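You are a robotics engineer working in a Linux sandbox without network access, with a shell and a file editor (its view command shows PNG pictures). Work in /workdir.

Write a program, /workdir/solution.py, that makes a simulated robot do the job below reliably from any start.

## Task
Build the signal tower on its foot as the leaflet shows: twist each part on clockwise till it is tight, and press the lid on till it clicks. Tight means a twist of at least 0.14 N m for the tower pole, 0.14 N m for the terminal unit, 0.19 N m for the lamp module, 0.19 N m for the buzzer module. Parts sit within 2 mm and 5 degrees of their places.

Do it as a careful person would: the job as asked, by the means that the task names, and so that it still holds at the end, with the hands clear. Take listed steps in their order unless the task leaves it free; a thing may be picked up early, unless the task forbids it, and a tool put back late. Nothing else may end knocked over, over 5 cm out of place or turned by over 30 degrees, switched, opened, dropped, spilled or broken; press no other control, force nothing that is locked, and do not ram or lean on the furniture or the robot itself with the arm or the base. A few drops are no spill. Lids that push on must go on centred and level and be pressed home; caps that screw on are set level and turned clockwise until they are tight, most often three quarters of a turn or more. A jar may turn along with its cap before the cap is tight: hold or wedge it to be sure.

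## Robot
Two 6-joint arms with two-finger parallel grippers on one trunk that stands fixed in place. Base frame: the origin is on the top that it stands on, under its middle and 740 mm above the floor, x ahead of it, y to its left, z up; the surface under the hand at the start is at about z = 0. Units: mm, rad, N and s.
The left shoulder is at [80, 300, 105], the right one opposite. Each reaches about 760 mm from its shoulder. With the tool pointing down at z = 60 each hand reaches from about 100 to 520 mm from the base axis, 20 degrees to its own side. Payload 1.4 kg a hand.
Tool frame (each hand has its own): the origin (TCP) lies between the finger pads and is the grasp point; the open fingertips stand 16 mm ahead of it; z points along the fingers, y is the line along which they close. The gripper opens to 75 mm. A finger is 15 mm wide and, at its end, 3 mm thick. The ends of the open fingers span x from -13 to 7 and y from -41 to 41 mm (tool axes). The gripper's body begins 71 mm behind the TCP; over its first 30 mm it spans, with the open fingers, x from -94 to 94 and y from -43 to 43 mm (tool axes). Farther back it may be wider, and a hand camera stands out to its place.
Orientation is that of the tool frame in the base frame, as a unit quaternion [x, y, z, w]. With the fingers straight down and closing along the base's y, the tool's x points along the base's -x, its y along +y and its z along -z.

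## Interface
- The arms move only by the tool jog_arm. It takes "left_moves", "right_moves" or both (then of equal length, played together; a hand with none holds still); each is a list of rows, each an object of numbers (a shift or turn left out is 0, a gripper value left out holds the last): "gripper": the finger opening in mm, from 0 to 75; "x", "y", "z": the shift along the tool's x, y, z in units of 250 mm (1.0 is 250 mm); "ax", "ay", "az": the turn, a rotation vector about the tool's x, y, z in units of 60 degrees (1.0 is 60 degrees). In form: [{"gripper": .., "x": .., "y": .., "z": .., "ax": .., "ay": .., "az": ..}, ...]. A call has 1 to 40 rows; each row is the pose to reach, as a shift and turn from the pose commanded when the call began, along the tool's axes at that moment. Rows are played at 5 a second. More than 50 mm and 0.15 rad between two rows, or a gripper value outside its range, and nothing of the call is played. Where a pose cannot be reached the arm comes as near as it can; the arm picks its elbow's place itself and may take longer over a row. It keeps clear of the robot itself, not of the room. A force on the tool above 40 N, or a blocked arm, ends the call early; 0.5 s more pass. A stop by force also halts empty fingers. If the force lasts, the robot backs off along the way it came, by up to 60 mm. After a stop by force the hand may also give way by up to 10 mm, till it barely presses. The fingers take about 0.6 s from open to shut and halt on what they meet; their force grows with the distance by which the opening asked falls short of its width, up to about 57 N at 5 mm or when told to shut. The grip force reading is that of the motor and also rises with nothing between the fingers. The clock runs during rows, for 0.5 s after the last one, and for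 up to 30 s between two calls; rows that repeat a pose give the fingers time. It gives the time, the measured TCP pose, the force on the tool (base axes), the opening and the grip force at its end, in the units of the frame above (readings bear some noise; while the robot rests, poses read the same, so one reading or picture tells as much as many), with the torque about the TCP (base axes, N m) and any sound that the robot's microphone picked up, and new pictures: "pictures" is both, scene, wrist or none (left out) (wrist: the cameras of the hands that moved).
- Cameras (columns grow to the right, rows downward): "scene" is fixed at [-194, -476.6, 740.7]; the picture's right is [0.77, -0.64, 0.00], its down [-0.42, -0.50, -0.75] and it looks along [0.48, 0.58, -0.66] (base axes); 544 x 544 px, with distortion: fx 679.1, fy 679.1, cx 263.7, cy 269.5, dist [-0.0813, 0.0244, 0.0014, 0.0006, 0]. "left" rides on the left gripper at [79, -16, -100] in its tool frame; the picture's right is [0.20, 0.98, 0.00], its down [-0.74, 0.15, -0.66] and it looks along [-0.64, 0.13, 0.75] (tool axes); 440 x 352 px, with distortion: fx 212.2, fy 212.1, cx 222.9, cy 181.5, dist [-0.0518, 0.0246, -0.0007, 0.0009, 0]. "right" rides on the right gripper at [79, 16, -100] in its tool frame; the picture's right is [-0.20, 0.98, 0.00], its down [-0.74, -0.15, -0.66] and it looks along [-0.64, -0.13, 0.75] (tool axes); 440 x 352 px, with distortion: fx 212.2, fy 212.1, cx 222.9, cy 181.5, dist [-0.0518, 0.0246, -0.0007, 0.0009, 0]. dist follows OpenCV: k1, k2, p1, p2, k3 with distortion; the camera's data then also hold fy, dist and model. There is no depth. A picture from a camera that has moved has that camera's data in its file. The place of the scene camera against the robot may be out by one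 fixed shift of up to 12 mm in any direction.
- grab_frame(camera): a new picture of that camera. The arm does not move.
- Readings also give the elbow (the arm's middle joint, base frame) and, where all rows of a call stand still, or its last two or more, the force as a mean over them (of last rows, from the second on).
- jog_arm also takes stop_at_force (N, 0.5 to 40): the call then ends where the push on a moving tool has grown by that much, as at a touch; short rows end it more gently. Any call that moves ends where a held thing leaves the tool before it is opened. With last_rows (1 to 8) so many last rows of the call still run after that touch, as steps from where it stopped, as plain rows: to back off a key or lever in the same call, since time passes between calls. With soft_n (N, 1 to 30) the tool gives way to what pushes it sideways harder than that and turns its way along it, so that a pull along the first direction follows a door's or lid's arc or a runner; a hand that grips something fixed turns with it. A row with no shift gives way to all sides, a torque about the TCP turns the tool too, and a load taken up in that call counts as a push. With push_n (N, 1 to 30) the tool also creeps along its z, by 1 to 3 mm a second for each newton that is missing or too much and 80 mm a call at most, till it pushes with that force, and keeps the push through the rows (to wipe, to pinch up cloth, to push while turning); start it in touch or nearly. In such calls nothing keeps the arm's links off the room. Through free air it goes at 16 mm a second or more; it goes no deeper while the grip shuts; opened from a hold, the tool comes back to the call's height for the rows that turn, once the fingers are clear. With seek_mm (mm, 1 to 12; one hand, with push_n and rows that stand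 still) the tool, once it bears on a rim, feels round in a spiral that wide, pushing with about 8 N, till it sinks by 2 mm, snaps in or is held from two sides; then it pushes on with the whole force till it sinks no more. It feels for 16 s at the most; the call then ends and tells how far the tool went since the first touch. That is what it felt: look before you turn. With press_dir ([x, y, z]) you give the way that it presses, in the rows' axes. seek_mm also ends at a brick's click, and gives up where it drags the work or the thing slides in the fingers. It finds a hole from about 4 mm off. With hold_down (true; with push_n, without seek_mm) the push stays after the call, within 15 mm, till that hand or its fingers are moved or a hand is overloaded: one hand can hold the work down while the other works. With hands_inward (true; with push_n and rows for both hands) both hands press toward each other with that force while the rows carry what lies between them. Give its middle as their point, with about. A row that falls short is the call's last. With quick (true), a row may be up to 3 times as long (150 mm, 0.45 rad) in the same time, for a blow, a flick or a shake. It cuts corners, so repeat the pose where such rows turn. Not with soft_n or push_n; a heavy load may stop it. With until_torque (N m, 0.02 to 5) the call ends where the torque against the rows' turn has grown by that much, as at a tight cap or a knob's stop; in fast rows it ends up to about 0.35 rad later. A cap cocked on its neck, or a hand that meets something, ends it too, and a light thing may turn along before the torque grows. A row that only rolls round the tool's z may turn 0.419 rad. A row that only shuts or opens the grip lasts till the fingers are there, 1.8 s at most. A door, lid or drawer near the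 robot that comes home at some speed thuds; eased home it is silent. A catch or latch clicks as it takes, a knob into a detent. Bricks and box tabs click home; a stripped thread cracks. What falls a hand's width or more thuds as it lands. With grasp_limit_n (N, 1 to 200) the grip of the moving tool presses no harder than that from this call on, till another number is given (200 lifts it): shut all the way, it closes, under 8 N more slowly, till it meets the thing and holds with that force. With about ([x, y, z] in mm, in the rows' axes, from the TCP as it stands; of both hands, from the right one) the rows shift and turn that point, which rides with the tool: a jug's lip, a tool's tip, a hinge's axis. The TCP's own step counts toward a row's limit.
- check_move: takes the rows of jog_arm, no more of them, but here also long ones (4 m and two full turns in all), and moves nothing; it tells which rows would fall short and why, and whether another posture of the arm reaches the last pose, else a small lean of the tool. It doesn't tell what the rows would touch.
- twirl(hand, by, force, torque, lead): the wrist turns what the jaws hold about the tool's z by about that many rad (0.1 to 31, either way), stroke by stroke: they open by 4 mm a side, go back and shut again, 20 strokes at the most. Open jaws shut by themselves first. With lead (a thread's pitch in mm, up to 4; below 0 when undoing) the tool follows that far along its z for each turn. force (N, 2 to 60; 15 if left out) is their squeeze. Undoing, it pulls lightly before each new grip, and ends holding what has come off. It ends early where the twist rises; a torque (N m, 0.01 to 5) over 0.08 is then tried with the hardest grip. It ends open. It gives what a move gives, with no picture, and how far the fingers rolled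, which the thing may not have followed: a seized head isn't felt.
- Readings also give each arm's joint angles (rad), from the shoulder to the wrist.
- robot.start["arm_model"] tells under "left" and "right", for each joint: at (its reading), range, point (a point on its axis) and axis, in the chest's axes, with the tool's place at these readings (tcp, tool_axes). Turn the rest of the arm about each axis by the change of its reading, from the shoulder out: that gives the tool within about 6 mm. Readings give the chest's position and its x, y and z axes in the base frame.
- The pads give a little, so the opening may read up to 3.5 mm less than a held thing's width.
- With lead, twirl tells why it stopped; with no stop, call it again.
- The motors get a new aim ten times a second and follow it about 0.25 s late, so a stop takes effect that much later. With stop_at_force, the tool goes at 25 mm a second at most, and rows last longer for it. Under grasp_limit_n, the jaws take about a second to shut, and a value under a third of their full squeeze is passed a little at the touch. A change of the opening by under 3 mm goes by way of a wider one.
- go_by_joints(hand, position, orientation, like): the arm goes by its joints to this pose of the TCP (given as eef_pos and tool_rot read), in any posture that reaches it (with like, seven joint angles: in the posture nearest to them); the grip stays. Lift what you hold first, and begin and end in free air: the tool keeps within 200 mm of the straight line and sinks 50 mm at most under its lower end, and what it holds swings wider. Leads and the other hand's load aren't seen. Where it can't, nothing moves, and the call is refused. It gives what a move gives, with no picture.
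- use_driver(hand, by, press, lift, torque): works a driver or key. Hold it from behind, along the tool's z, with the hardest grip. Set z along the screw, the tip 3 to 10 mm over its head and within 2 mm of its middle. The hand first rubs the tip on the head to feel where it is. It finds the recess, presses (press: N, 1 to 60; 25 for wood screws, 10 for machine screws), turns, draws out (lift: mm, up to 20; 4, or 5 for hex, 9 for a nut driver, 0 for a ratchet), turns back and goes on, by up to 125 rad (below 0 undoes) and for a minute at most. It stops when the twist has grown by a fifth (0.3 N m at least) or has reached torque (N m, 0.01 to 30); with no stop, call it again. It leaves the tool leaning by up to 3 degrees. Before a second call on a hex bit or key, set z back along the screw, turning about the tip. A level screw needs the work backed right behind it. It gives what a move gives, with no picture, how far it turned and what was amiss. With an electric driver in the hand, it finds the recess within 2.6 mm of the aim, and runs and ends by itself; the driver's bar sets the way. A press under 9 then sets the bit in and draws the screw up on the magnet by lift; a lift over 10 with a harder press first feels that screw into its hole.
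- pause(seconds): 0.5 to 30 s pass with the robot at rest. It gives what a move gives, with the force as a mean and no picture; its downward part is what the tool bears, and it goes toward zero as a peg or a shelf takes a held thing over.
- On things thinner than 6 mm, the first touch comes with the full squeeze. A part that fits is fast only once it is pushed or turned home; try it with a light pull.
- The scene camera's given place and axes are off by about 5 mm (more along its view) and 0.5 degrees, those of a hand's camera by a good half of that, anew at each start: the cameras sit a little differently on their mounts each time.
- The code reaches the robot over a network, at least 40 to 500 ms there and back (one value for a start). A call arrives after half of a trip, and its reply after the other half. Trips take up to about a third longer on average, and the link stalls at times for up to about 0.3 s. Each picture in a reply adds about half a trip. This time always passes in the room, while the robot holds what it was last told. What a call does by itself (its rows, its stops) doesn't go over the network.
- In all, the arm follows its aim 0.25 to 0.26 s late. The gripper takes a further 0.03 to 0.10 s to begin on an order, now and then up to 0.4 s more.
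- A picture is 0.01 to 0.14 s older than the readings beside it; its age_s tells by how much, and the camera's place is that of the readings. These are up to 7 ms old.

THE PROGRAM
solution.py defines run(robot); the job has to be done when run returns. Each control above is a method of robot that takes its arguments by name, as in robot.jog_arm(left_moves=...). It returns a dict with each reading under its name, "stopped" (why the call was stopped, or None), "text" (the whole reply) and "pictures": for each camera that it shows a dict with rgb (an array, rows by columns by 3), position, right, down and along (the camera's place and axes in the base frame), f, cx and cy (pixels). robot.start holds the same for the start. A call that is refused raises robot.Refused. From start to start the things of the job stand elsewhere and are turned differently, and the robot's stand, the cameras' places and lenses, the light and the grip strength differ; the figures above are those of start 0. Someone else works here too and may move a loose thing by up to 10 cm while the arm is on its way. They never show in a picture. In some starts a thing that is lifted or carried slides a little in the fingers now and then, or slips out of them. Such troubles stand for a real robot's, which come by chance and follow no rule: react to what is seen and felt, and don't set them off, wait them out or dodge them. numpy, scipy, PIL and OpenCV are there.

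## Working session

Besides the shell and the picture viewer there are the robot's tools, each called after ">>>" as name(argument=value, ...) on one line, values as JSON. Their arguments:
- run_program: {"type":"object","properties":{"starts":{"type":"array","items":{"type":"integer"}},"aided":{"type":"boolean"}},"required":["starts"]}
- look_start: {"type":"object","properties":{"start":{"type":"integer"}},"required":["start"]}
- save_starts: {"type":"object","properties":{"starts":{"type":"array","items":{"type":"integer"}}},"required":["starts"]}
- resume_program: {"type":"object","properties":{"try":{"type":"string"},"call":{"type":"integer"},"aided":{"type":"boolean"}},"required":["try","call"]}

Start 0 reads:
time_s: 0.0
left_eef_pos: [397.9, 293.7, 114.0]
left_tool_rot: [-0.002, 1.0, -0.006, -0.003]
left_force: [0.5, 0.8, -0.5]
left_torque: [-0.04, 0.01, 0.02]
left_finger_gap: 75.0
left_grip_force: 0.2
left_joint angles: [0.01, 0.433, 0.0, 1.339, 1.374, 1.559, 0.014]
left_elbow: [190.9, 299.1, 344.9]
right_eef_pos: [396.9, -294.0, 125.3]
right_tool_rot: [0.003, 1.0, 0.006, -0.006]
right_force: [0.2, -0.4, -0.2]
right_torque: [0.0, 0.0, 0.02]
right_finger_gap: 75.0
right_grip_force: 0.1
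right_joint angles: [0.01, 0.44, 0.0, 1.286, 1.426, 1.559, 0.016]
right_elbow: [193.0, -299.0, 344.1]
chest position: [-0.0, -0.1, 105.0]
chest axes: [[1.0, 0.0, 0.0], [0.0, 1.0, 0.0], [0.0, 0.0, 1.0]]
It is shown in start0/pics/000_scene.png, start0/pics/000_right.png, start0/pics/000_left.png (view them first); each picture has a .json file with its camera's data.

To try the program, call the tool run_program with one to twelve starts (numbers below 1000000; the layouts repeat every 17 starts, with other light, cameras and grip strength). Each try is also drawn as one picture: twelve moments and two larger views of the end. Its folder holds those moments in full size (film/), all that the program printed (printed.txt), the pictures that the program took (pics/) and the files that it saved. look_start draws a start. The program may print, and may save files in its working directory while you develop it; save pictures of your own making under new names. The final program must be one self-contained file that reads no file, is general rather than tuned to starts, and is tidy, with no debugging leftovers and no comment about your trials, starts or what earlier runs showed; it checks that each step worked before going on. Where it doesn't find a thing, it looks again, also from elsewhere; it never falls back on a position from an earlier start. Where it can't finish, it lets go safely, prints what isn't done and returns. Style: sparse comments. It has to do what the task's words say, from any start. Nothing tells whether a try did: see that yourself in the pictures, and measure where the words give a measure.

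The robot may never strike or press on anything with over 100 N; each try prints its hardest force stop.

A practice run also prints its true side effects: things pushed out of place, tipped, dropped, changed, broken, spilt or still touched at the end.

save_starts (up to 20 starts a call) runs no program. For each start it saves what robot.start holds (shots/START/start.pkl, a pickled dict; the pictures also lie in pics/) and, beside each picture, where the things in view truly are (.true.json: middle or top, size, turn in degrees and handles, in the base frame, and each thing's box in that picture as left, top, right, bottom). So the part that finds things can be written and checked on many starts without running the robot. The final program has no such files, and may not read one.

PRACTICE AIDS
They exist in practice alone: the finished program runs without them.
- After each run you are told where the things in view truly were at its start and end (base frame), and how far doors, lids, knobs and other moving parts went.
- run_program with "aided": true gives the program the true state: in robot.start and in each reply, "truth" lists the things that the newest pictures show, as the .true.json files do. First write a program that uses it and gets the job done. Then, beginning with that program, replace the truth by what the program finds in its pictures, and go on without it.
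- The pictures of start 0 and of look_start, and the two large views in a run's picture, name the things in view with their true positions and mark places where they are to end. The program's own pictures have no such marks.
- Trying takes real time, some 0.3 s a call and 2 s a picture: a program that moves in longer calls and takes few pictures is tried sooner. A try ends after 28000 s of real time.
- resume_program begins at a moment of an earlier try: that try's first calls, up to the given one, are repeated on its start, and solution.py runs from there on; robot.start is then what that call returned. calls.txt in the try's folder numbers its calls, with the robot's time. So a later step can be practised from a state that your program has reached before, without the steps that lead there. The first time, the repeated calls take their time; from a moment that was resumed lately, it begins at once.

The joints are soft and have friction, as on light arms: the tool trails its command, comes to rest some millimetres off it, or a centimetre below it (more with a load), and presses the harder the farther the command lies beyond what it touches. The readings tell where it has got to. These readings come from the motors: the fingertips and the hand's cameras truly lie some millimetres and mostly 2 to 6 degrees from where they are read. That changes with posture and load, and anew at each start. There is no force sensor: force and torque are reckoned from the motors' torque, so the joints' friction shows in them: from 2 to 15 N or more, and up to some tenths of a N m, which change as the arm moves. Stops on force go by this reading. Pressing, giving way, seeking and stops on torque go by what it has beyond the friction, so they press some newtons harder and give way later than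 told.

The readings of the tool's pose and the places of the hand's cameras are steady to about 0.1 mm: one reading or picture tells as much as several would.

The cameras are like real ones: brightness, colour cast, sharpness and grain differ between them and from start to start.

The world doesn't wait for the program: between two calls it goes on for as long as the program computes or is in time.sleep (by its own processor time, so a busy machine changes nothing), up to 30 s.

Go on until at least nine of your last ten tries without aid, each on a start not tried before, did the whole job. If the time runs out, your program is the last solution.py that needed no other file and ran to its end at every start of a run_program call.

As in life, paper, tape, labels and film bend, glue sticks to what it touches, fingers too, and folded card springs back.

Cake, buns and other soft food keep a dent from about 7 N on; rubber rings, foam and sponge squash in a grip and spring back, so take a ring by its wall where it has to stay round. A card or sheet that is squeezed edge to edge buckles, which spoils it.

```bash
cd /workdir; ls -laR . | head -50; cat start0/pics/*.json; nproc; free -g; python3 -c "import numpy, scipy, cv2, PIL; print(numpy.__version__, scipy.__version__, cv2.__version__, PIL.__version__)"; python3 --version; pip list 2>/dev/null
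```

```text
.:
total 16
drwxr-xr-x  4 agent agent 4096 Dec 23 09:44 .
drwxr-xr-x 22 root  root  4096 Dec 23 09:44 ..
drwxr-xr-x  2 agent agent 4096 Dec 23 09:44 pics
drwxr-xr-x  3 agent agent 4096 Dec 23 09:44 start0

./pics:
total 8
drwxr-xr-x 2 agent agent 4096 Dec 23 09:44 .
drwxr-xr-x 4 agent agent 4096 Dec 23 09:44 ..

./start0:
total 12
drwxr-xr-x 3 agent agent 4096 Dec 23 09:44 .
drwxr-xr-x 4 agent agent 4096 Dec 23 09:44 ..
drwxr-xr-x 2 agent agent 4096 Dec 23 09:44 pics

./start0/pics:
total 892
drwxr-xr-x 2 agent agent   4096 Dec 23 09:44 .
drwxr-xr-x 3 agent agent   4096 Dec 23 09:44 ..
-rw-r--r-- 1 agent agent    274 Jan  1  1970 000_left.json
-rw-r--r-- 1 agent agent 230901 Jan  1  1970 000_left.png
-rw-r--r-- 1 agent agent    274 Jan  1  1970 000_right.json
-rw-r--r-- 1 agent agent 200473 Jan  1  1970 000_right.png
-rw-r--r-- 1 agent agent    274 Jan  1  1970 000_scene.json
-rw-r--r-- 1 agent agent 458331 Jan  1  1970 000_scene.png
{"position": [319.4, 278.3, 215.3], "right": [-0.2069, 0.9783, -0.0111], "down": [0.7404, 0.1639, 0.652], "along": [0.6397, 0.1266, -0.7582], "f": 212.2, "cx": 222.9, "cy": 181.5, "fy": 212.1, "dist": [-0.0518, 0.0246, -0.0007, 0.0009, 0], "model": "radial", "age_s": 0.094}{"position": [320.1, -277.8, 226.4], "right": [0.2074, 0.9782, 0.0094], "down": [0.7452, -0.1642, 0.6462], "along": [0.6337, -0.127, -0.763], "f": 212.2, "cx": 222.9, "cy": 181.5, "fy": 212.1, "dist": [-0.0518, 0.0246, -0.0007, 0.0009, 0], "model": "radial", "age_s": 0.101}{"position": [-194.0, -476.6, 740.7], "right": [0.7658, -0.6431, 0.0], "down": [-0.4223, -0.5028, -0.7542], "along": [0.485, 0.5776, -0.6566], "f": 679.1, "cx": 263.7, "cy": 269.5, "fy": 679.1, "dist": [-0.0813, 0.0244, 0.0014, 0.0006, 0], "model": "radial", "age_s": 0.076}2
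               total        used        free      shared  buff/cache   available
Mem:               3           0           3           0           0           3
Swap:              0           0           0
2.3.5 1.16.1 4.12.0 12.3.0
Python 3.13.15
```

View /workdir/start0/pics/000_scene.png

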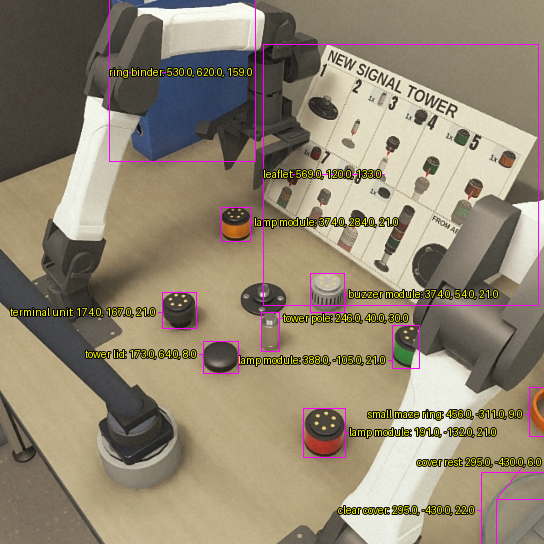

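View /workdir/start0/pics/000_right.png

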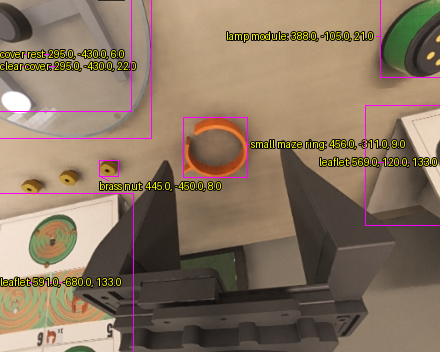

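View /workdir/start0/pics/000_left.png

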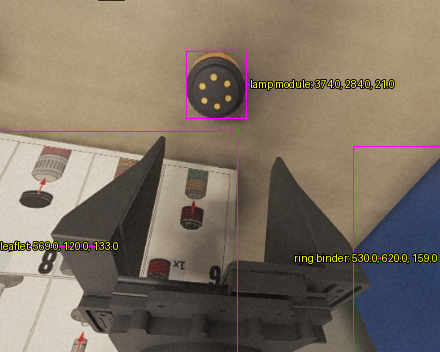

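>>> save_starts(starts=[0,1,2,3,4,5,6,7,8,9,10,11,12,13,14,15,16])

```text
shots/0: start.pkl, pics/000_scene.true.json, pics/000_right.true.json, pics/000_left.true.json
shots/1: start.pkl, pics/000_scene.true.json, pics/000_right.true.json, pics/000_left.true.json
shots/2: start.pkl, pics/000_scene.true.json, pics/000_right.true.json, pics/000_left.true.json
shots/3: start.pkl, pics/000_scene.true.json, pics/000_right.true.json, pics/000_left.true.json
shots/4: start.pkl, pics/000_scene.true.json, pics/000_right.true.json, pics/000_left.true.json
shots/5: start.pkl, pics/000_scene.true.json, pics/000_right.true.json, pics/000_left.true.json
shots/6: start.pkl, pics/000_scene.true.json, pics/000_right.true.json, pics/000_left.true.json
shots/7: start.pkl, pics/000_scene.true.json, pics/000_right.true.json, pics/000_left.true.json
shots/8: start.pkl, pics/000_scene.true.json, pics/000_right.true.json, pics/000_left.true.json
shots/9: start.pkl, pics/000_scene.true.json, pics/000_right.true.json, pics/000_left.true.json
shots/10: start.pkl, pics/000_scene.true.json, pics/000_right.true.json, pics/000_left.true.json
shots/11: start.pkl, pics/000_scene.true.json, pics/000_right.true.json, pics/000_left.true.json
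shots/12: start.pkl, pics/000_scene.true.json, pics/000_right.true.json, pics/000_left.true.json
shots/13: start.pkl, pics/000_scene.true.json, pics/000_right.true.json, pics/000_left.true.json
shots/14: start.pkl, pics/000_scene.true.json, pics/000_right.true.json, pics/000_left.true.json
shots/15: start.pkl, pics/000_scene.true.json, pics/000_right.true.json, pics/000_left.true.json
shots/16: start.pkl, pics/000_scene.true.json, pics/000_right.true.json, pics/000_left.true.json
```

```bash
cd /workdir; ls shots/0/pics; cat shots/0/pics/000_scene.true.json; echo; python3 -c "
import pickle
d=pickle.load(open('shots/0/start.pkl','rb'))
for k,v in d.items():
    if k=='pictures':
        for c,p in v.items(): print(c,{kk:(vv if kk!='rgb' else vv.shape) for kk,vv in p.items()})
    else: print(k,repr(v))
"
```

```text
000_left.json
000_left.png
000_left.true.json
000_right.json
000_right.png
000_right.true.json
000_scene.json
000_scene.png
000_scene.true.json
{"time_s": 0.0, "things": [{"name": "tower pole", "centre": [246.0, 40.0, 30.0], "size": [25.0, 25.0, 59.0], "yaw": 21.0, "tilt": 0, "foot_top_z": [0.0, 59.0], "box": [261, 312, 279, 351]}, {"name": "terminal unit", "centre": [174.0, 167.0, 21.0], "size": [50.0, 50.0, 42.0], "yaw": 10.0, "tilt": 0, "foot_top_z": [0.0, 42.0], "box": [162, 292, 196, 328]}, {"name": "lamp module", "centre": [388.0, -105.0, 21.0], "size": [50.0, 50.0, 42.0], "yaw": -7.0, "tilt": 0, "foot_top_z": [0.0, 42.0], "box": [392, 325, 419, 368]}, {"name": "lamp module", "centre": [374.0, 284.0, 21.0], "size": [50.0, 50.0, 42.0], "yaw": -103.0, "tilt": 0, "foot_top_z": [0.0, 42.0], "box": [221, 207, 250, 241]}, {"name": "lamp module", "centre": [191.0, -132.0, 21.0], "size": [50.0, 50.0, 42.0], "yaw": 40.0, "tilt": 0, "foot_top_z": [0.0, 42.0], "box":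 [303, 408, 345, 457]}, {"name": "buzzer module", "centre": [374.0, 54.0, 21.0], "size": [50.0, 50.0, 42.0], "yaw": -136.0, "tilt": 0, "foot_top_z": [0.0, 42.0], "box": [310, 273, 344, 312]}, {"name": "tower lid", "centre": [173.0, 64.0, 8.0], "size": [50.0, 50.0, 16.0], "yaw": 167.0, "tilt": 0, "foot_top_z": [0.0, 17.0], "box": [203, 341, 238, 373]}, {"name": "small maze ring", "centre": [456.0, -311.0, 9.0], "size": [76.0, 74.0, 18.0], "yaw": -30.0, "tilt": 0, "foot_top_z": [0.0, 19.0], "box": [529, 387, 549, 436]}, {"name": "brass nut", "centre": [445.0, -450.0, 8.0], "size": [20.0, 20.0, 15.0], "yaw": -90.0, "tilt": 0, "foot_top_z": [0.0, 15.0]}, {"name": "clear cover", "centre": [295.0, -430.0, 22.0], "size": [203.0, 203.0, 19.0], "yaw": -70.0, "tilt": 0, "foot_top_z": [12.0, 31.0], "box": [481, 472, 548, 553]}, {"name": "cover rest", "centre": [295.0, -430.0, 6.0], "size": [120.0, 120.0, 12.0], "yaw": -90.0, "tilt": 0, "foot_top_z": [0.0, 12.0], "box": [496, 499, 547, 553]}, {"name": "leaflet", "centre": [569.0, 120.0, 133.0], "size": [420.0, 193.0, 265.0], "yaw": -90.0, "tilt": 0, "foot_top_z": [0.0, 265.0], "box": [263, 44, 538, 305]}, {"name": "ring binder", "centre": [530.0, 620.0, 159.0], "size": [78.0, 285.0, 318.0], "yaw": -90.0, "tilt": 0, "foot_top_z": [0.0, 318.0], "box": [109, -15, 255, 161]}, {"name": "leaflet", "centre": [591.0, -680.0, 133.0], "size": [420.0, 193.0, 265.0], "yaw": -90.0, "tilt": 0, "foot_top_z": [0.0, 265.0]}]}
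stopped None
text 'time_s: 0.0\nleft_eef_pos: [397.9, 293.7, 114.0]\nleft_tool_rot: [-0.002, 1.0, -0.006, -0.003]\nleft_force: [0.5, 0.8, -0.5]\nleft_torque: [-0.04, 0.01, 0.02]\nleft_finger_gap: 75.0\nleft_grip_force: 0.2\nleft_joint angles: [0.01, 0.433, 0.0, 1.339, 1.374, 1.559, 0.014]\nleft_elbow: [190.9, 299.1, 344.9]\nright_eef_pos: [396.9, -294.0, 125.3]\nright_tool_rot: [0.003, 1.0, 0.006, -0.006]\nright_force: [0.2, -0.4, -0.2]\nright_torque: [0.0, 0.0, 0.02]\nright_finger_gap: 75.0\nright_grip_force: 0.1\nright_joint angles: [0.01, 0.44, 0.0, 1.286, 1.426, 1.559, 0.016]\nright_elbow: [193.0, -299.0, 344.1]\nchest position: [-0.0, -0.1, 105.0]\nchest axes: [[1.0, 0.0, 0.0], [0.0, 1.0, 0.0], [0.0, 0.0, 1.0]]'
time_s 0.0
left_eef_pos [397.9, 293.7, 114.0]
left_tool_rot [-0.002, 1.0, -0.006, -0.003]
left_force [0.5, 0.8, -0.5]
left_torque [-0.04, 0.01, 0.02]
left_finger_gap 75.0
left_grip_force 0.2
left_joint angles [0.01, 0.433, 0.0, 1.339, 1.374, 1.559, 0.014]
left_elbow [190.9, 299.1, 344.9]
right_eef_pos [396.9, -294.0, 125.3]
right_tool_rot [0.003, 1.0, 0.006, -0.006]
right_force [0.2, -0.4, -0.2]
right_torque [0.0, 0.0, 0.02]
right_finger_gap 75.0
right_grip_force 0.1
right_joint angles [0.01, 0.44, 0.0, 1.286, 1.426, 1.559, 0.016]
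right_elbow [193.0, -299.0, 344.1]
chest position [-0.0, -0.1, 105.0]
chest axes [[1.0, 0.0, 0.0], [0.0, 1.0, 0.0], [0.0, 0.0, 1.0]]
scene {'position': array([-194. , -476.6,  740.7]), 'right': array([ 0.7658, -0.6431,  0.    ]), 'down': array([-0.4223, -0.5028, -0.7542]), 'along': array([ 0.485 ,  0.5776, -0.6566]), 'f': 679.1, 'cx': 263.7, 'cy': 269.5, 'fy': 679.1, 'dist': array([-0.0813,  0.0244,  0.0014,  0.0006,  0.    ]), 'model': 'radial', 'age_s': 0.076, 'rgb': (544, 544, 3)}
right {'position': array([ 320.1, -277.8,  226.4]), 'right': array([0.2074, 0.9782, 0.0094]), 'down': array([ 0.7452, -0.1642,  0.6462]), 'along': array([ 0.6337, -0.127 , -0.763 ]), 'f': 212.2, 'cx': 222.9, 'cy': 181.5, 'fy': 212.1, 'dist': array([-0.0518,  0.0246, -0.0007,  0.0009,  0.    ]), 'model': 'radial', 'age_s': 0.101, 'rgb': (352, 440, 3)}
left {'position': array([319.4, 278.3, 215.3]), 'right': array([-0.2069,  0.9783, -0.0111]), 'down': array([0.7404, 0.1639, 0.652 ]), 'along': array([ 0.6397,  0.1266, -0.7582]), 'f': 212.2, 'cx': 222.9, 'cy': 181.5, 'fy': 212.1, 'dist': array([-0.0518,  0.0246, -0.0007,  0.0009,  0.    ]), 'model': 'radial', 'age_s': 0.094, 'rgb': (352, 440, 3)}
arm_model {'left': {'at': [0.01047, 0.43354, 0.0, 1.33919, 1.3734, 1.55806, 0.01344], 'range': [[-2.58309, 3.01942], [-1.53589, 2.05949], [0.0, 0.0], [0.03491, 3.05433], [-1.53589, 1.53589], [0.03491, 3.10669], [-2.05949, 2.05949]], 'point': [[60.0, 300.0, -40.9], [80.0, 299.8, 0.0], [80.0, 299.8, 0.0], [190.9, 298.6, 239.6], [442.9, 296.0, 249.3], [482.1, 295.6, 175.1], [442.4, 295.6, 140.0]], 'axis': [[0.0, 0.0, -1.0], [0.0104, 0.9999, 0.0], [0.0, 0.0, 0.0], [0.0104, 0.9999, 0.0], [0.0104, 0.9999, 0.0], [0.9999, -0.0104, -0.0046], [0.0047, 0.0127, 0.9999]], 'slides': [False, False, False, False, False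, False, False], 'tcp': [397.8, 293.8, 9.2], 'tool_axes': [[-1.0, -0.0031, 0.0048], [-0.0031, 0.9999, -0.0126], [-0.0047, -0.0127, -0.9999]]}, 'right': {'at': [0.01012, 0.44035, 0.0, 1.28701, 1.42646, 1.5591, 0.01536], 'range': [[-2.58309, 3.01942], [-1.53589, 2.05949], [0.0, 0.0], [0.03491, 3.05433], [-1.53589, 1.53589], [0.03491, 3.10669], [-2.05949, 2.05949]], 'point': [[60.0, -300.0, -40.9], [80.0, -299.8, 0.0], [80.0, -299.8, 0.0], [192.5, -298.6, 238.9], [443.9, -296.1, 259.9], [482.5, -295.7, 185.4], [442.5, -295.7, 150.6]], 'axis': [[0.0, 0.0, 1.0], [-0.0101, 1.0, 0.0], [0.0, 0.0, 0.0], [-0.0101, 1.0, 0.0], [-0.0101, 1.0, 0.0], [-0.9999, -0.0101, 0.0122], [-0.0123, 0.0116, -0.9999]], 'slides': [False, False, False, False, False, False, False], 'tcp': [396.9, -294.0, 20.2], 'tool_axes': [[-0.9999, 0.0053, 0.0124], [0.0055, 0.9999, 0.0116], [-0.0123, 0.0116, -0.9999]]}}
```

```bash
cd /workdir; mkdir -p dev; python3 -c "
import pickle,cv2,numpy as np
ims=[]
for s in range(17):
    d=pickle.load(open(f'shots/{s}/start.pkl','rb'))
    im=d['pictures']['scene']['rgb'][:,:,::-1].copy()
    cv2.putText(im,str(s),(10,30),0,1,(0,0,255),2)
    ims.append(im)
ims.append(ims[0]*0)
for k in range(3):
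    g=ims[k*6:k*6+6]
    cv2.imwrite(f'dev/m{k}.png',np.vstack([np.hstack(g[:3]),np.hstack(g[3:])]))
im=ims[0][30:330,250:544]
cv2.imwrite('dev/leaf0.png',cv2.resize(im,None,fx=4,fy=4,interpolation=cv2.INTER_CUBIC))
"
```

```text
(no output)
```

View /workdir/dev/m0.png

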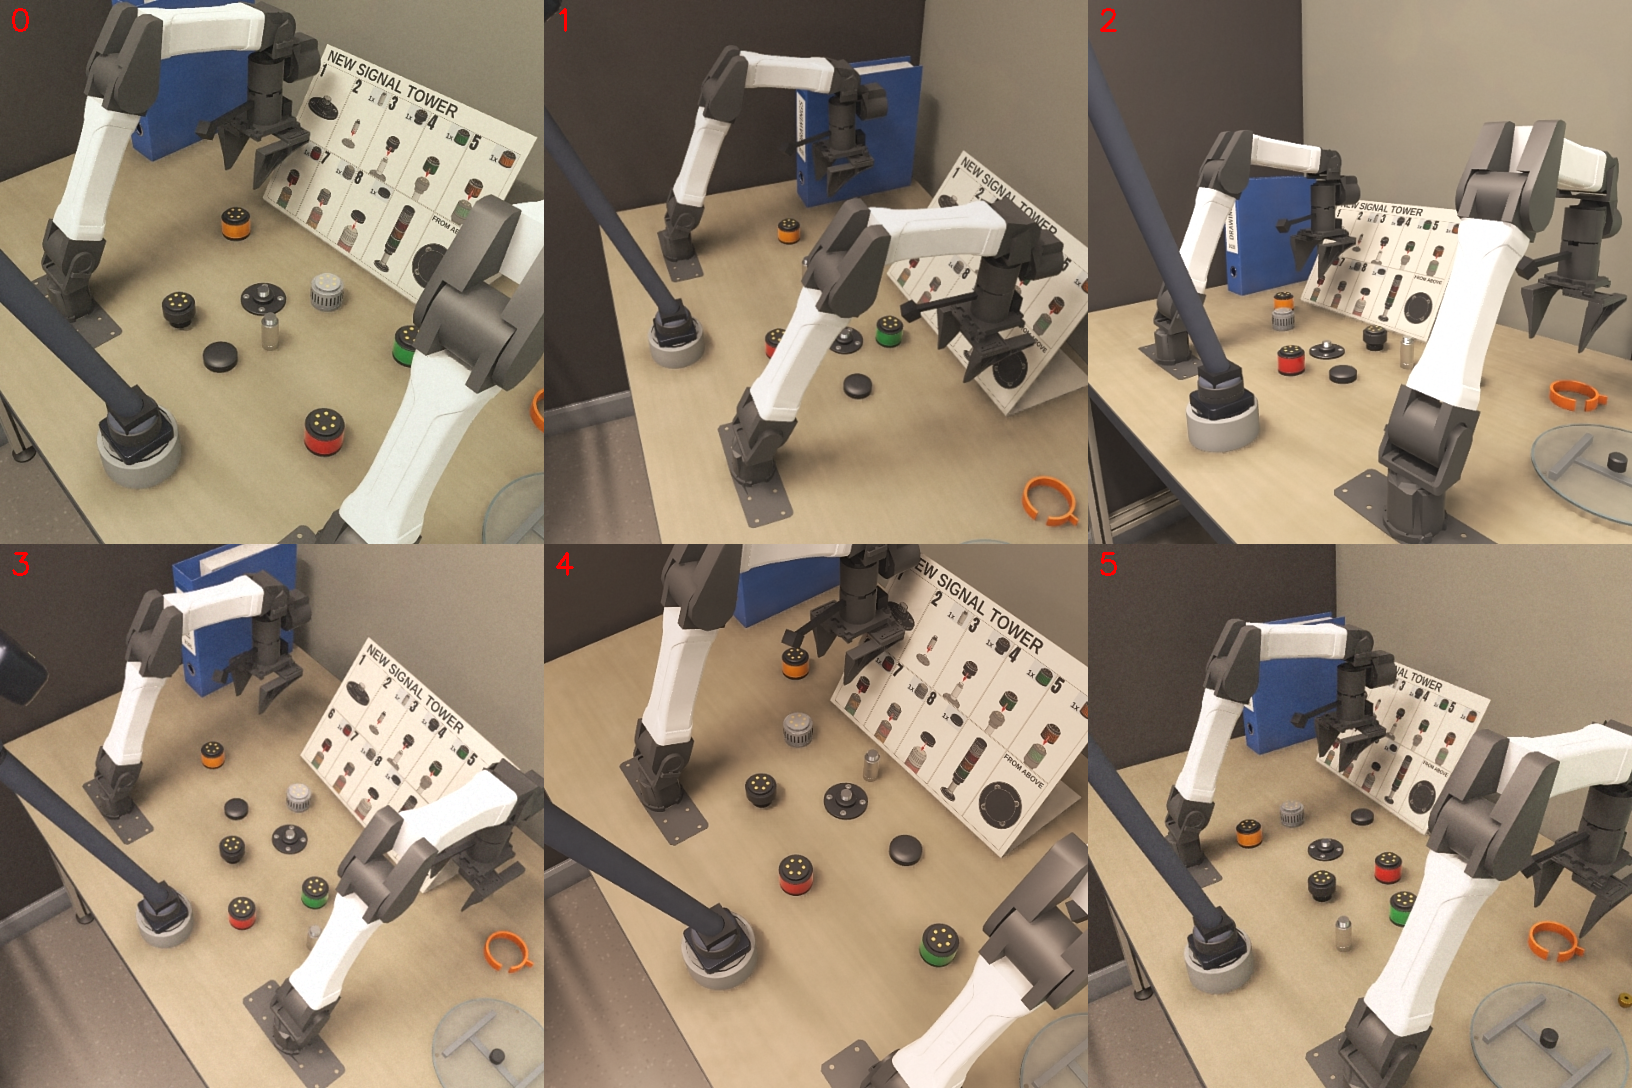

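View /workdir/dev/leaf0.png

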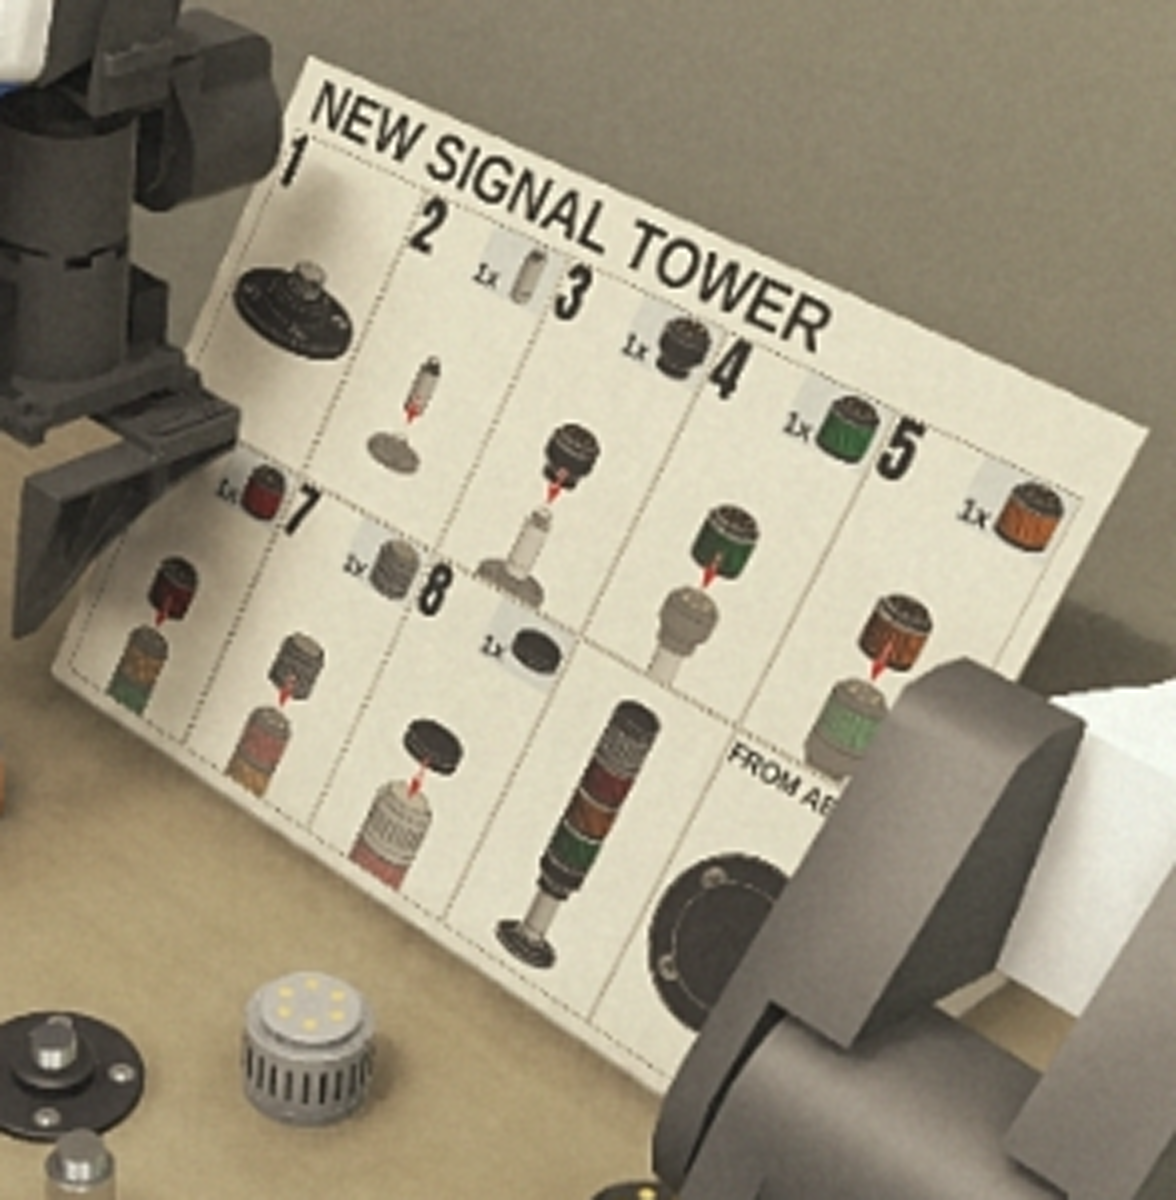

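View /workdir/dev/m1.png

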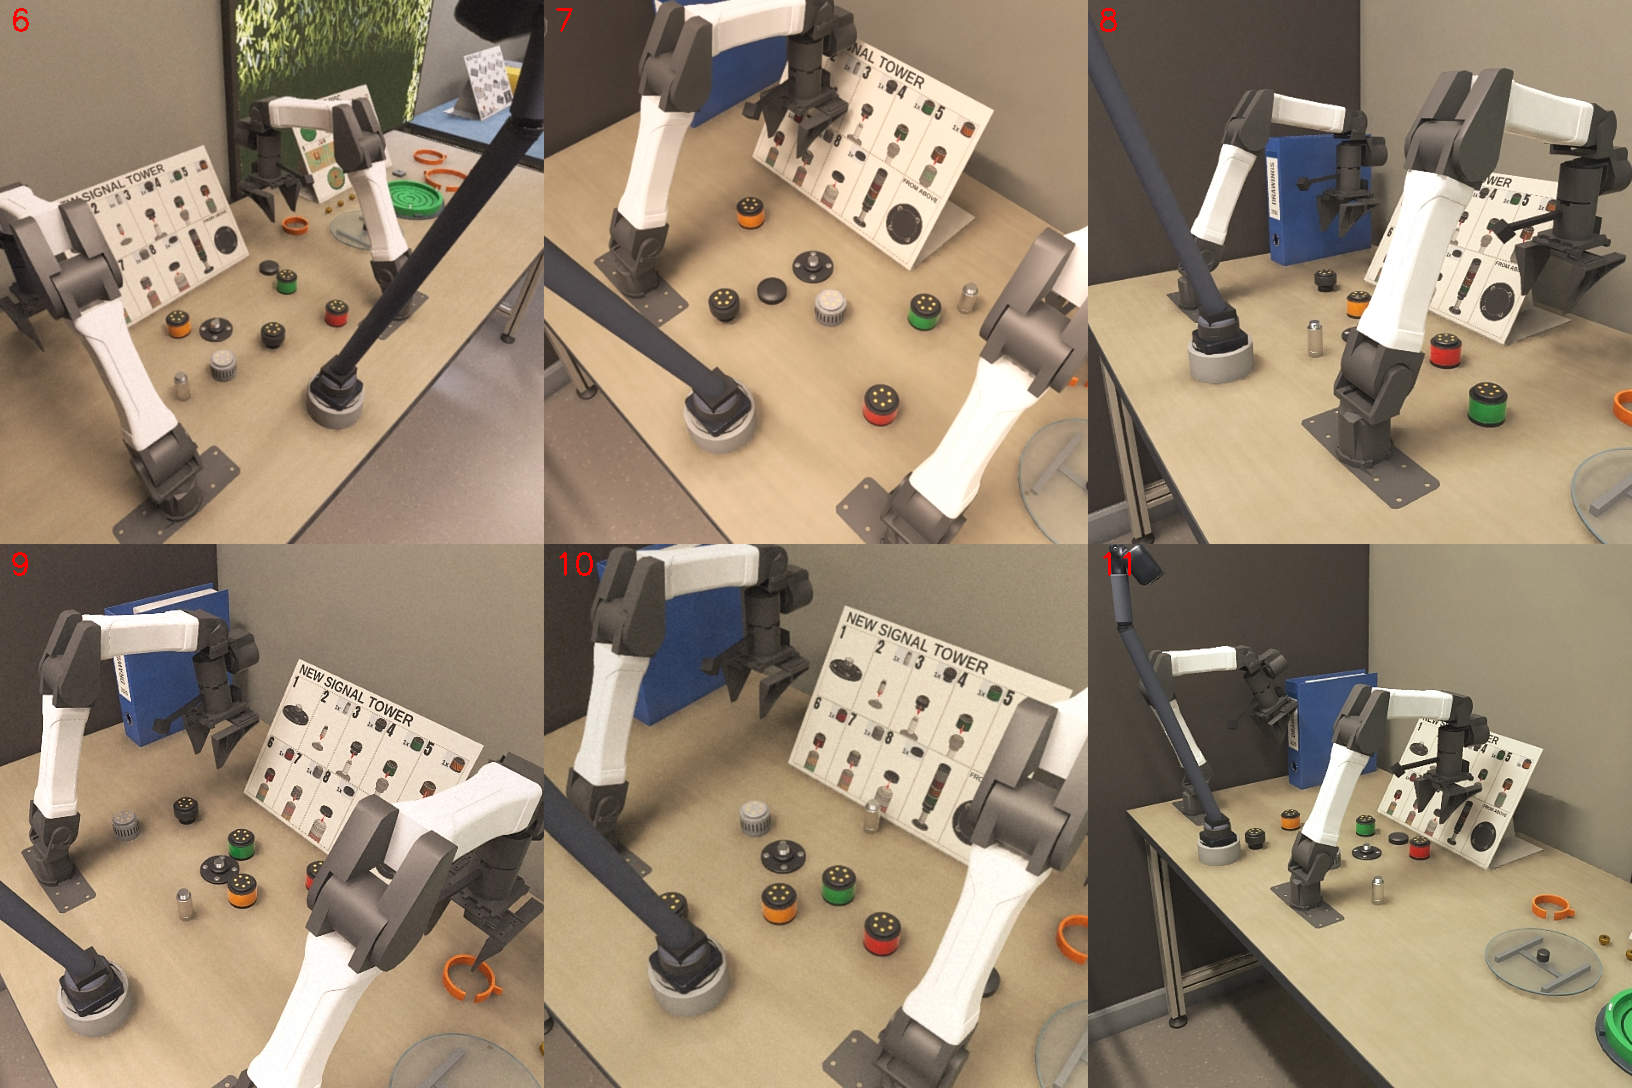

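View /workdir/dev/m2.png

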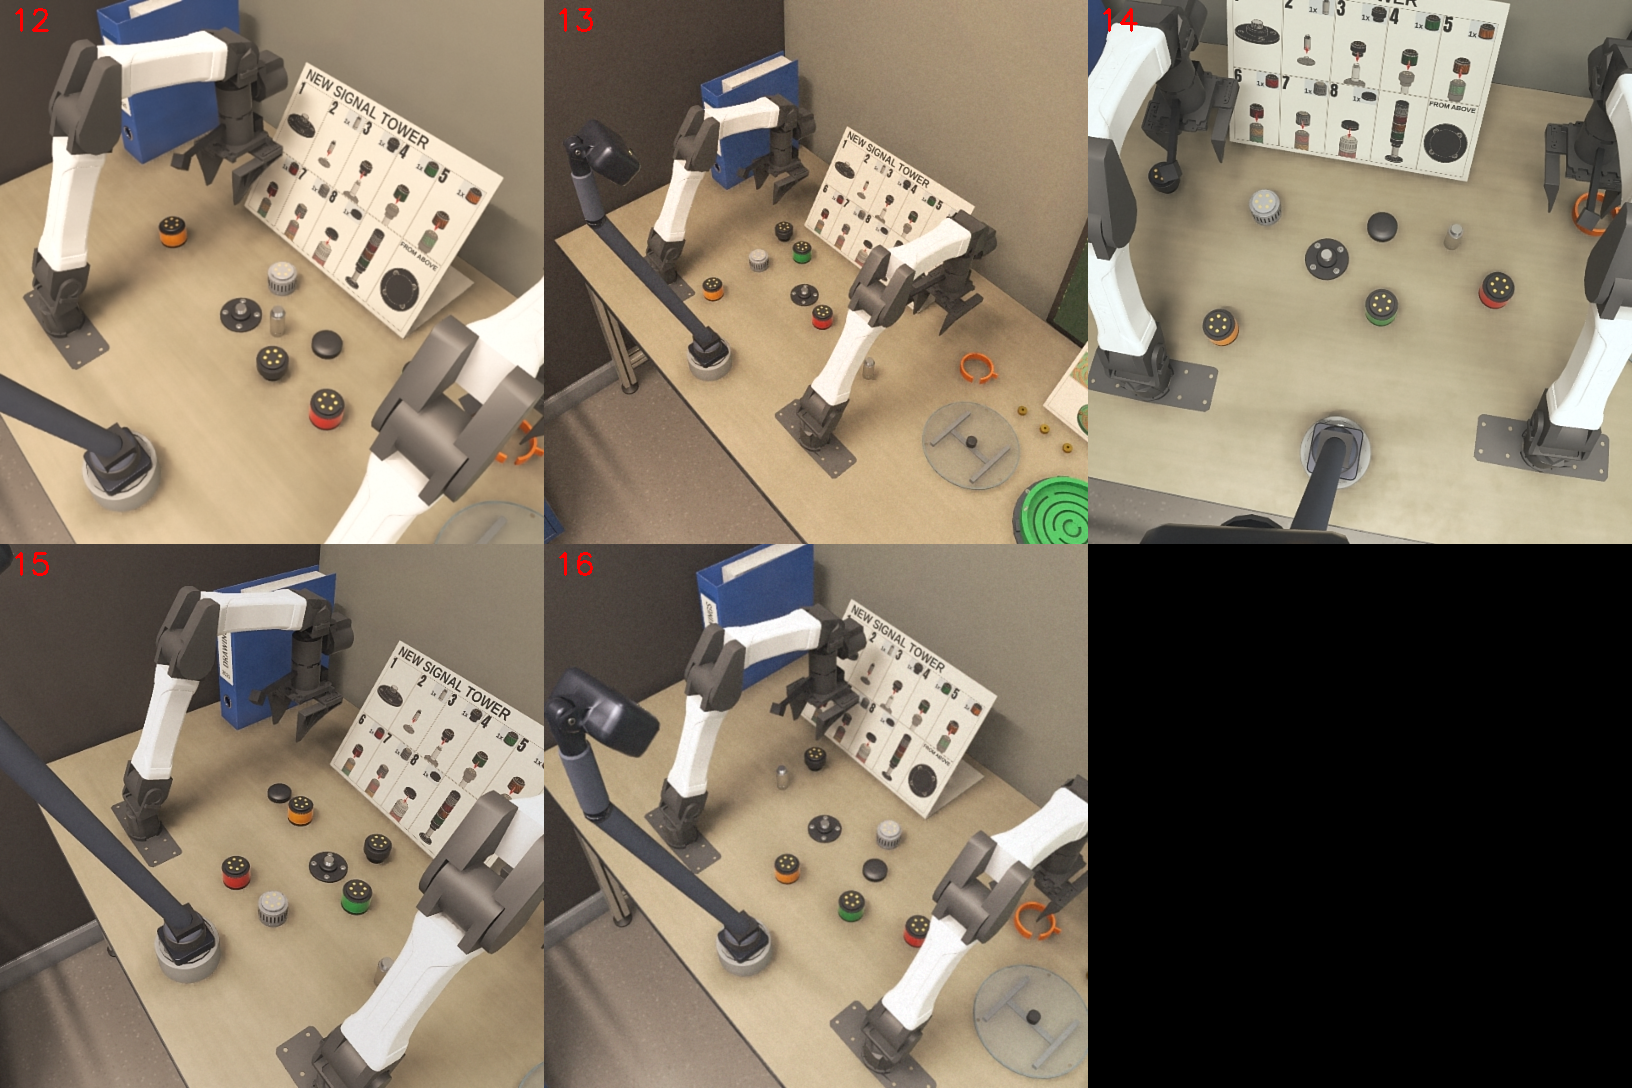

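```bash
cd /workdir; python3 -c "
import json,pickle
for s in range(17):
    T={}
    for c in ['scene','left','right']:
        for t in json.load(open(f'shots/{s}/pics/000_{c}.true.json'))['things']:
            T[(t['name'],tuple(t['centre']))]=t
    d=pickle.load(open(f'shots/{s}/start.pkl','rb'))
    print(s,' '.join(f\"{n.split()[0] if n.split()[0]!='tower' else n.split()[1]}({c[0]:.0f},{c[1]:.0f},{c[2]:.0f})\" for (n,c),t in T.items() if n not in ('brass nut','clear cover','cover rest')))
    p=d['pictures']['scene']
    print('    cam',p['position'],p['f'],p['rgb'].shape,d['pictures']['left']['f'],d['pictures']['left']['rgb'].shape,d['left_eef_pos'],d['right_eef_pos'],d['chest position'])
"
```

```text
0 pole(246,40,30) terminal(174,167,21) lamp(388,-105,21) lamp(374,284,21) lamp(191,-132,21) buzzer(374,54,21) lid(173,64,8) small(456,-311,9) leaflet(569,120,133) ring(530,620,159) leaflet(591,-680,133)
    cam [-194.  -476.6  740.7] 679.1 (544, 544, 3) 212.2 (352, 440, 3) [397.9, 293.7, 114.0] [396.9, -294.0, 125.3] [-0.0, -0.1, 105.0]
1 pole(295,113,30) terminal(399,113,21) lamp(381,-103,21) lamp(307,273,21) lamp(176,-68,21) lid(278,-200,8) ring(530,420,159) leaflet(569,-128,133) small(456,-511,9)
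    cam [ -82.5 -935.5  886.8] 679.1 (544, 544, 3) 212.2 (352, 440, 3) [397.6, 294.6, 117.4] [398.1, -294.9, 125.1] [-0.2, -0.1, 105.0]
2 pole(363,-34,30) terminal(386,69,21) lamp(386,-150,21) lamp(399,399,21) lamp(197,101,21) buzzer(322,296,21) lid(245,14,8) small(456,-311,9) leaflet(573,220,133) ring(530,620,159) leaflet(591,-680,133)
    cam [-311.3 -583.3  386.5] 491.8 (544, 544, 3) 212.2 (352, 440, 3) [397.3, 293.9, 127.5] [397.7, -294.7, 124.6] [0.0, -0.1, 105.1]
3 pole(191,-192,30) terminal(184,54,21) lamp(255,-115,21) lamp(295,291,21) lamp(120,-72,21) buzzer(372,84,21) lid(256,144,8) small(456,-411,9) ring(530,520,159) leaflet(537,-30,133)
    cam [-219.6 -617.6 1104. ] 679.1 (544, 544, 3) 212.2 (352, 440, 3) [397.6, 294.2, 126.6] [397.6, -294.1, 124.7] [-0.2, 0.0, 105.2]
4 pole(364,139,30) terminal(191,201,21) lamp(254,-162,21) lamp(402,421,21) lamp(152,42,21) buzzer(313,279,21) lid(319,-10,8) small(456,-311,9) leaflet(516,113,133) ring(530,620,159) leaflet(591,-680,133)
    cam [-116.3 -374.8  883.4] 679.1 (544, 544, 3) 212.2 (352, 440, 3) [396.9, 294.3, 117.5] [398.1, -294.3, 125.3] [0.1, 0.0, 105.0]
5 pole(181,-69,30) terminal(221,58,21) lamp(303,-70,21) lamp(190,284,21) lamp(350,34,21) buzzer(299,300,21) lid(426,221,8) small(456,-261,9) leaflet(587,303,133) leaflet(591,-630,133) ring(530,670,159)
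    cam [-174.7 -609.6  661.1] 567.8 (544, 544, 3) 212.2 (352, 440, 3) [398.0, 293.9, 126.6] [397.6, -294.0, 124.9] [-0.1, -0.0, 105.0]
6 pole(210,176,30) terminal(187,-38,21) lamp(289,-190,21) lamp(355,76,21) lamp(138,-184,21) buzzer(201,85,21) lid(370,-215,8) small(456,-411,9) ring(530,520,159) leaflet(539,-9,133)
    cam [-287.4  456.   688. ] 457.8 (544, 544, 3) 212.2 (352, 440, 3) [398.1, 293.7, 112.6] [398.0, -294.7, 124.8] [0.0, 0.1, 104.9]
7 pole(420,-118,30) terminal(127,148,21) lamp(353,-83,21) lamp(297,283,21) lamp(178,-146,21) buzzer(249,28,21) lid(210,126,8) small(456,-311,9) leaflet(510,206,133) ring(530,620,159) leaflet(591,-680,133)
    cam [-193.7 -378.9  838.8] 627.7 (544, 544, 3) 212.2 (352, 440, 3) [396.9, 293.8, 125.7] [398.1, -294.8, 124.9] [0.1, -0.1, 105.0]
8 pole(146,-43,30) terminal(330,218,21) lamp(235,-336,21) lamp(307,57,21) lamp(302,-188,21) ring(480,470,159) small(406,-461,9) leaflet(522,1,133)
    cam [-266.  -729.1  399.5] 536.3 (544, 544, 3) 212.2 (352, 440, 3) [397.2, 294.3, 118.2] [397.6, -293.8, 125.3] [0.1, -0.0, 105.0]
9 pole(194,66,30) terminal(332,281,21) lamp(361,134,21) lamp(292,39,21) lamp(417,-21,21) buzzer(216,319,21) lid(412,-106,8) small(456,-311,9) leaflet(575,70,133) ring(530,620,159) leaflet(591,-680,133)
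    cam [ -95.8 -490.5  727.3] 560.8 (544, 544, 3) 212.2 (352, 440, 3) [397.3, 294.7, 124.3] [397.1, -294.6, 124.4] [0.0, 0.0, 105.0]
10 pole(394,7,30) terminal(50,99,21) lamp(249,-44,21) lamp(166,-3,21) lamp(220,-145,21) buzzer(270,153,21) lid(255,-282,8) small(406,-361,9) ring(480,570,159) leaflet(525,19,133)
    cam [-238.8 -429.9  705.8] 626.4 (544, 544, 3) 212.2 (352, 440, 3) [397.4, 293.4, 126.7] [398.4, -294.2, 124.8] [0.1, 0.2, 105.0]
11 pole(185,-382,30) terminal(96,3,21) lamp(366,-81,21) lamp(227,58,21) lamp(397,-261,21) buzzer(195,-182,21) lid(407,-166,8) leaflet(567,-199,133) ring(530,320,159) small(456,-611,9)
    cam [ -548.7 -1381.3   717.3] 679.1 (544, 544, 3) 212.2 (352, 440, 3) [307.5, 294.3, 177.6] [397.7, -294.7, 124.7] [-0.0, 0.1, 104.9]
12 pole(326,55,30) terminal(269,1,21) lamp(422,-160,21) lamp(314,345,21) lamp(281,-108,21) buzzer(397,126,21) lid(368,-19,8) small(456,-311,9) leaflet(569,120,133) ring(530,620,159) leaflet(591,-680,133)
    cam [ -67.8 -384.7  791.5] 594.7 (544, 544, 3) 212.2 (352, 440, 3) [397.6, 294.8, 116.9] [398.2, -294.0, 124.8] [-0.0, 0.1, 105.1]
13 pole(256,-258,30) terminal(393,217,21) lamp(381,127,21) lamp(127,171,21) lamp(278,-73,21) buzzer(276,176,21) lid(405,-157,8) small(456,-411,9) ring(530,520,159) leaflet(564,7,133)
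    cam [-417.9 -848.3 1297.2] 679.1 (544, 544, 3) 212.2 (352, 440, 3) [396.9, 294.5, 109.0] [398.3, -294.5, 123.6] [0.1, 0.1, 104.9]
14 pole(363,-127,30) terminal(390,366,21) lamp(228,-30,21) lamp(154,209,21) lamp(287,-205,21) buzzer(366,186,21) lid(370,-10,8) small(456,-361,9) leaflet(581,68,133) ring(530,570,159)
    cam [-51.3 -36.4 960.4] 629.8 (544, 544, 3) 212.2 (352, 440, 3) [397.7, 293.5, 114.4] [398.6, -294.7, 125.0] [0.1, -0.1, 105.0]
15 pole(225,-207,30) terminal(391,-9,21) lamp(288,-70,21) lamp(335,154,21) lamp(145,91,21) buzzer(156,-10,21) lid(338,231,8) small(456,-411,9) ring(530,520,159) leaflet(576,35,133)
    cam [-149.5 -458.3  762.8] 533.0 (544, 544, 3) 212.2 (352, 440, 3) [397.8, 293.8, 117.4] [398.3, -294.6, 125.1] [-0.1, -0.0, 104.9]
16 pole(309,271,30) terminal(404,271,21) lamp(208,-62,21) lamp(169,83,21) lamp(265,-182,21) buzzer(382,13,21) lid(306,-26,8) small(456,-311,9) leaflet(578,209,133) ring(530,620,159) leaflet(591,-680,133)
    cam [-298.2 -526.4 1145.9] 679.1 (544, 544, 3) 212.2 (352, 440, 3) [397.7, 293.2, 117.8] [397.6, -294.0, 124.7] [-0.0, 0.1, 105.1]
```

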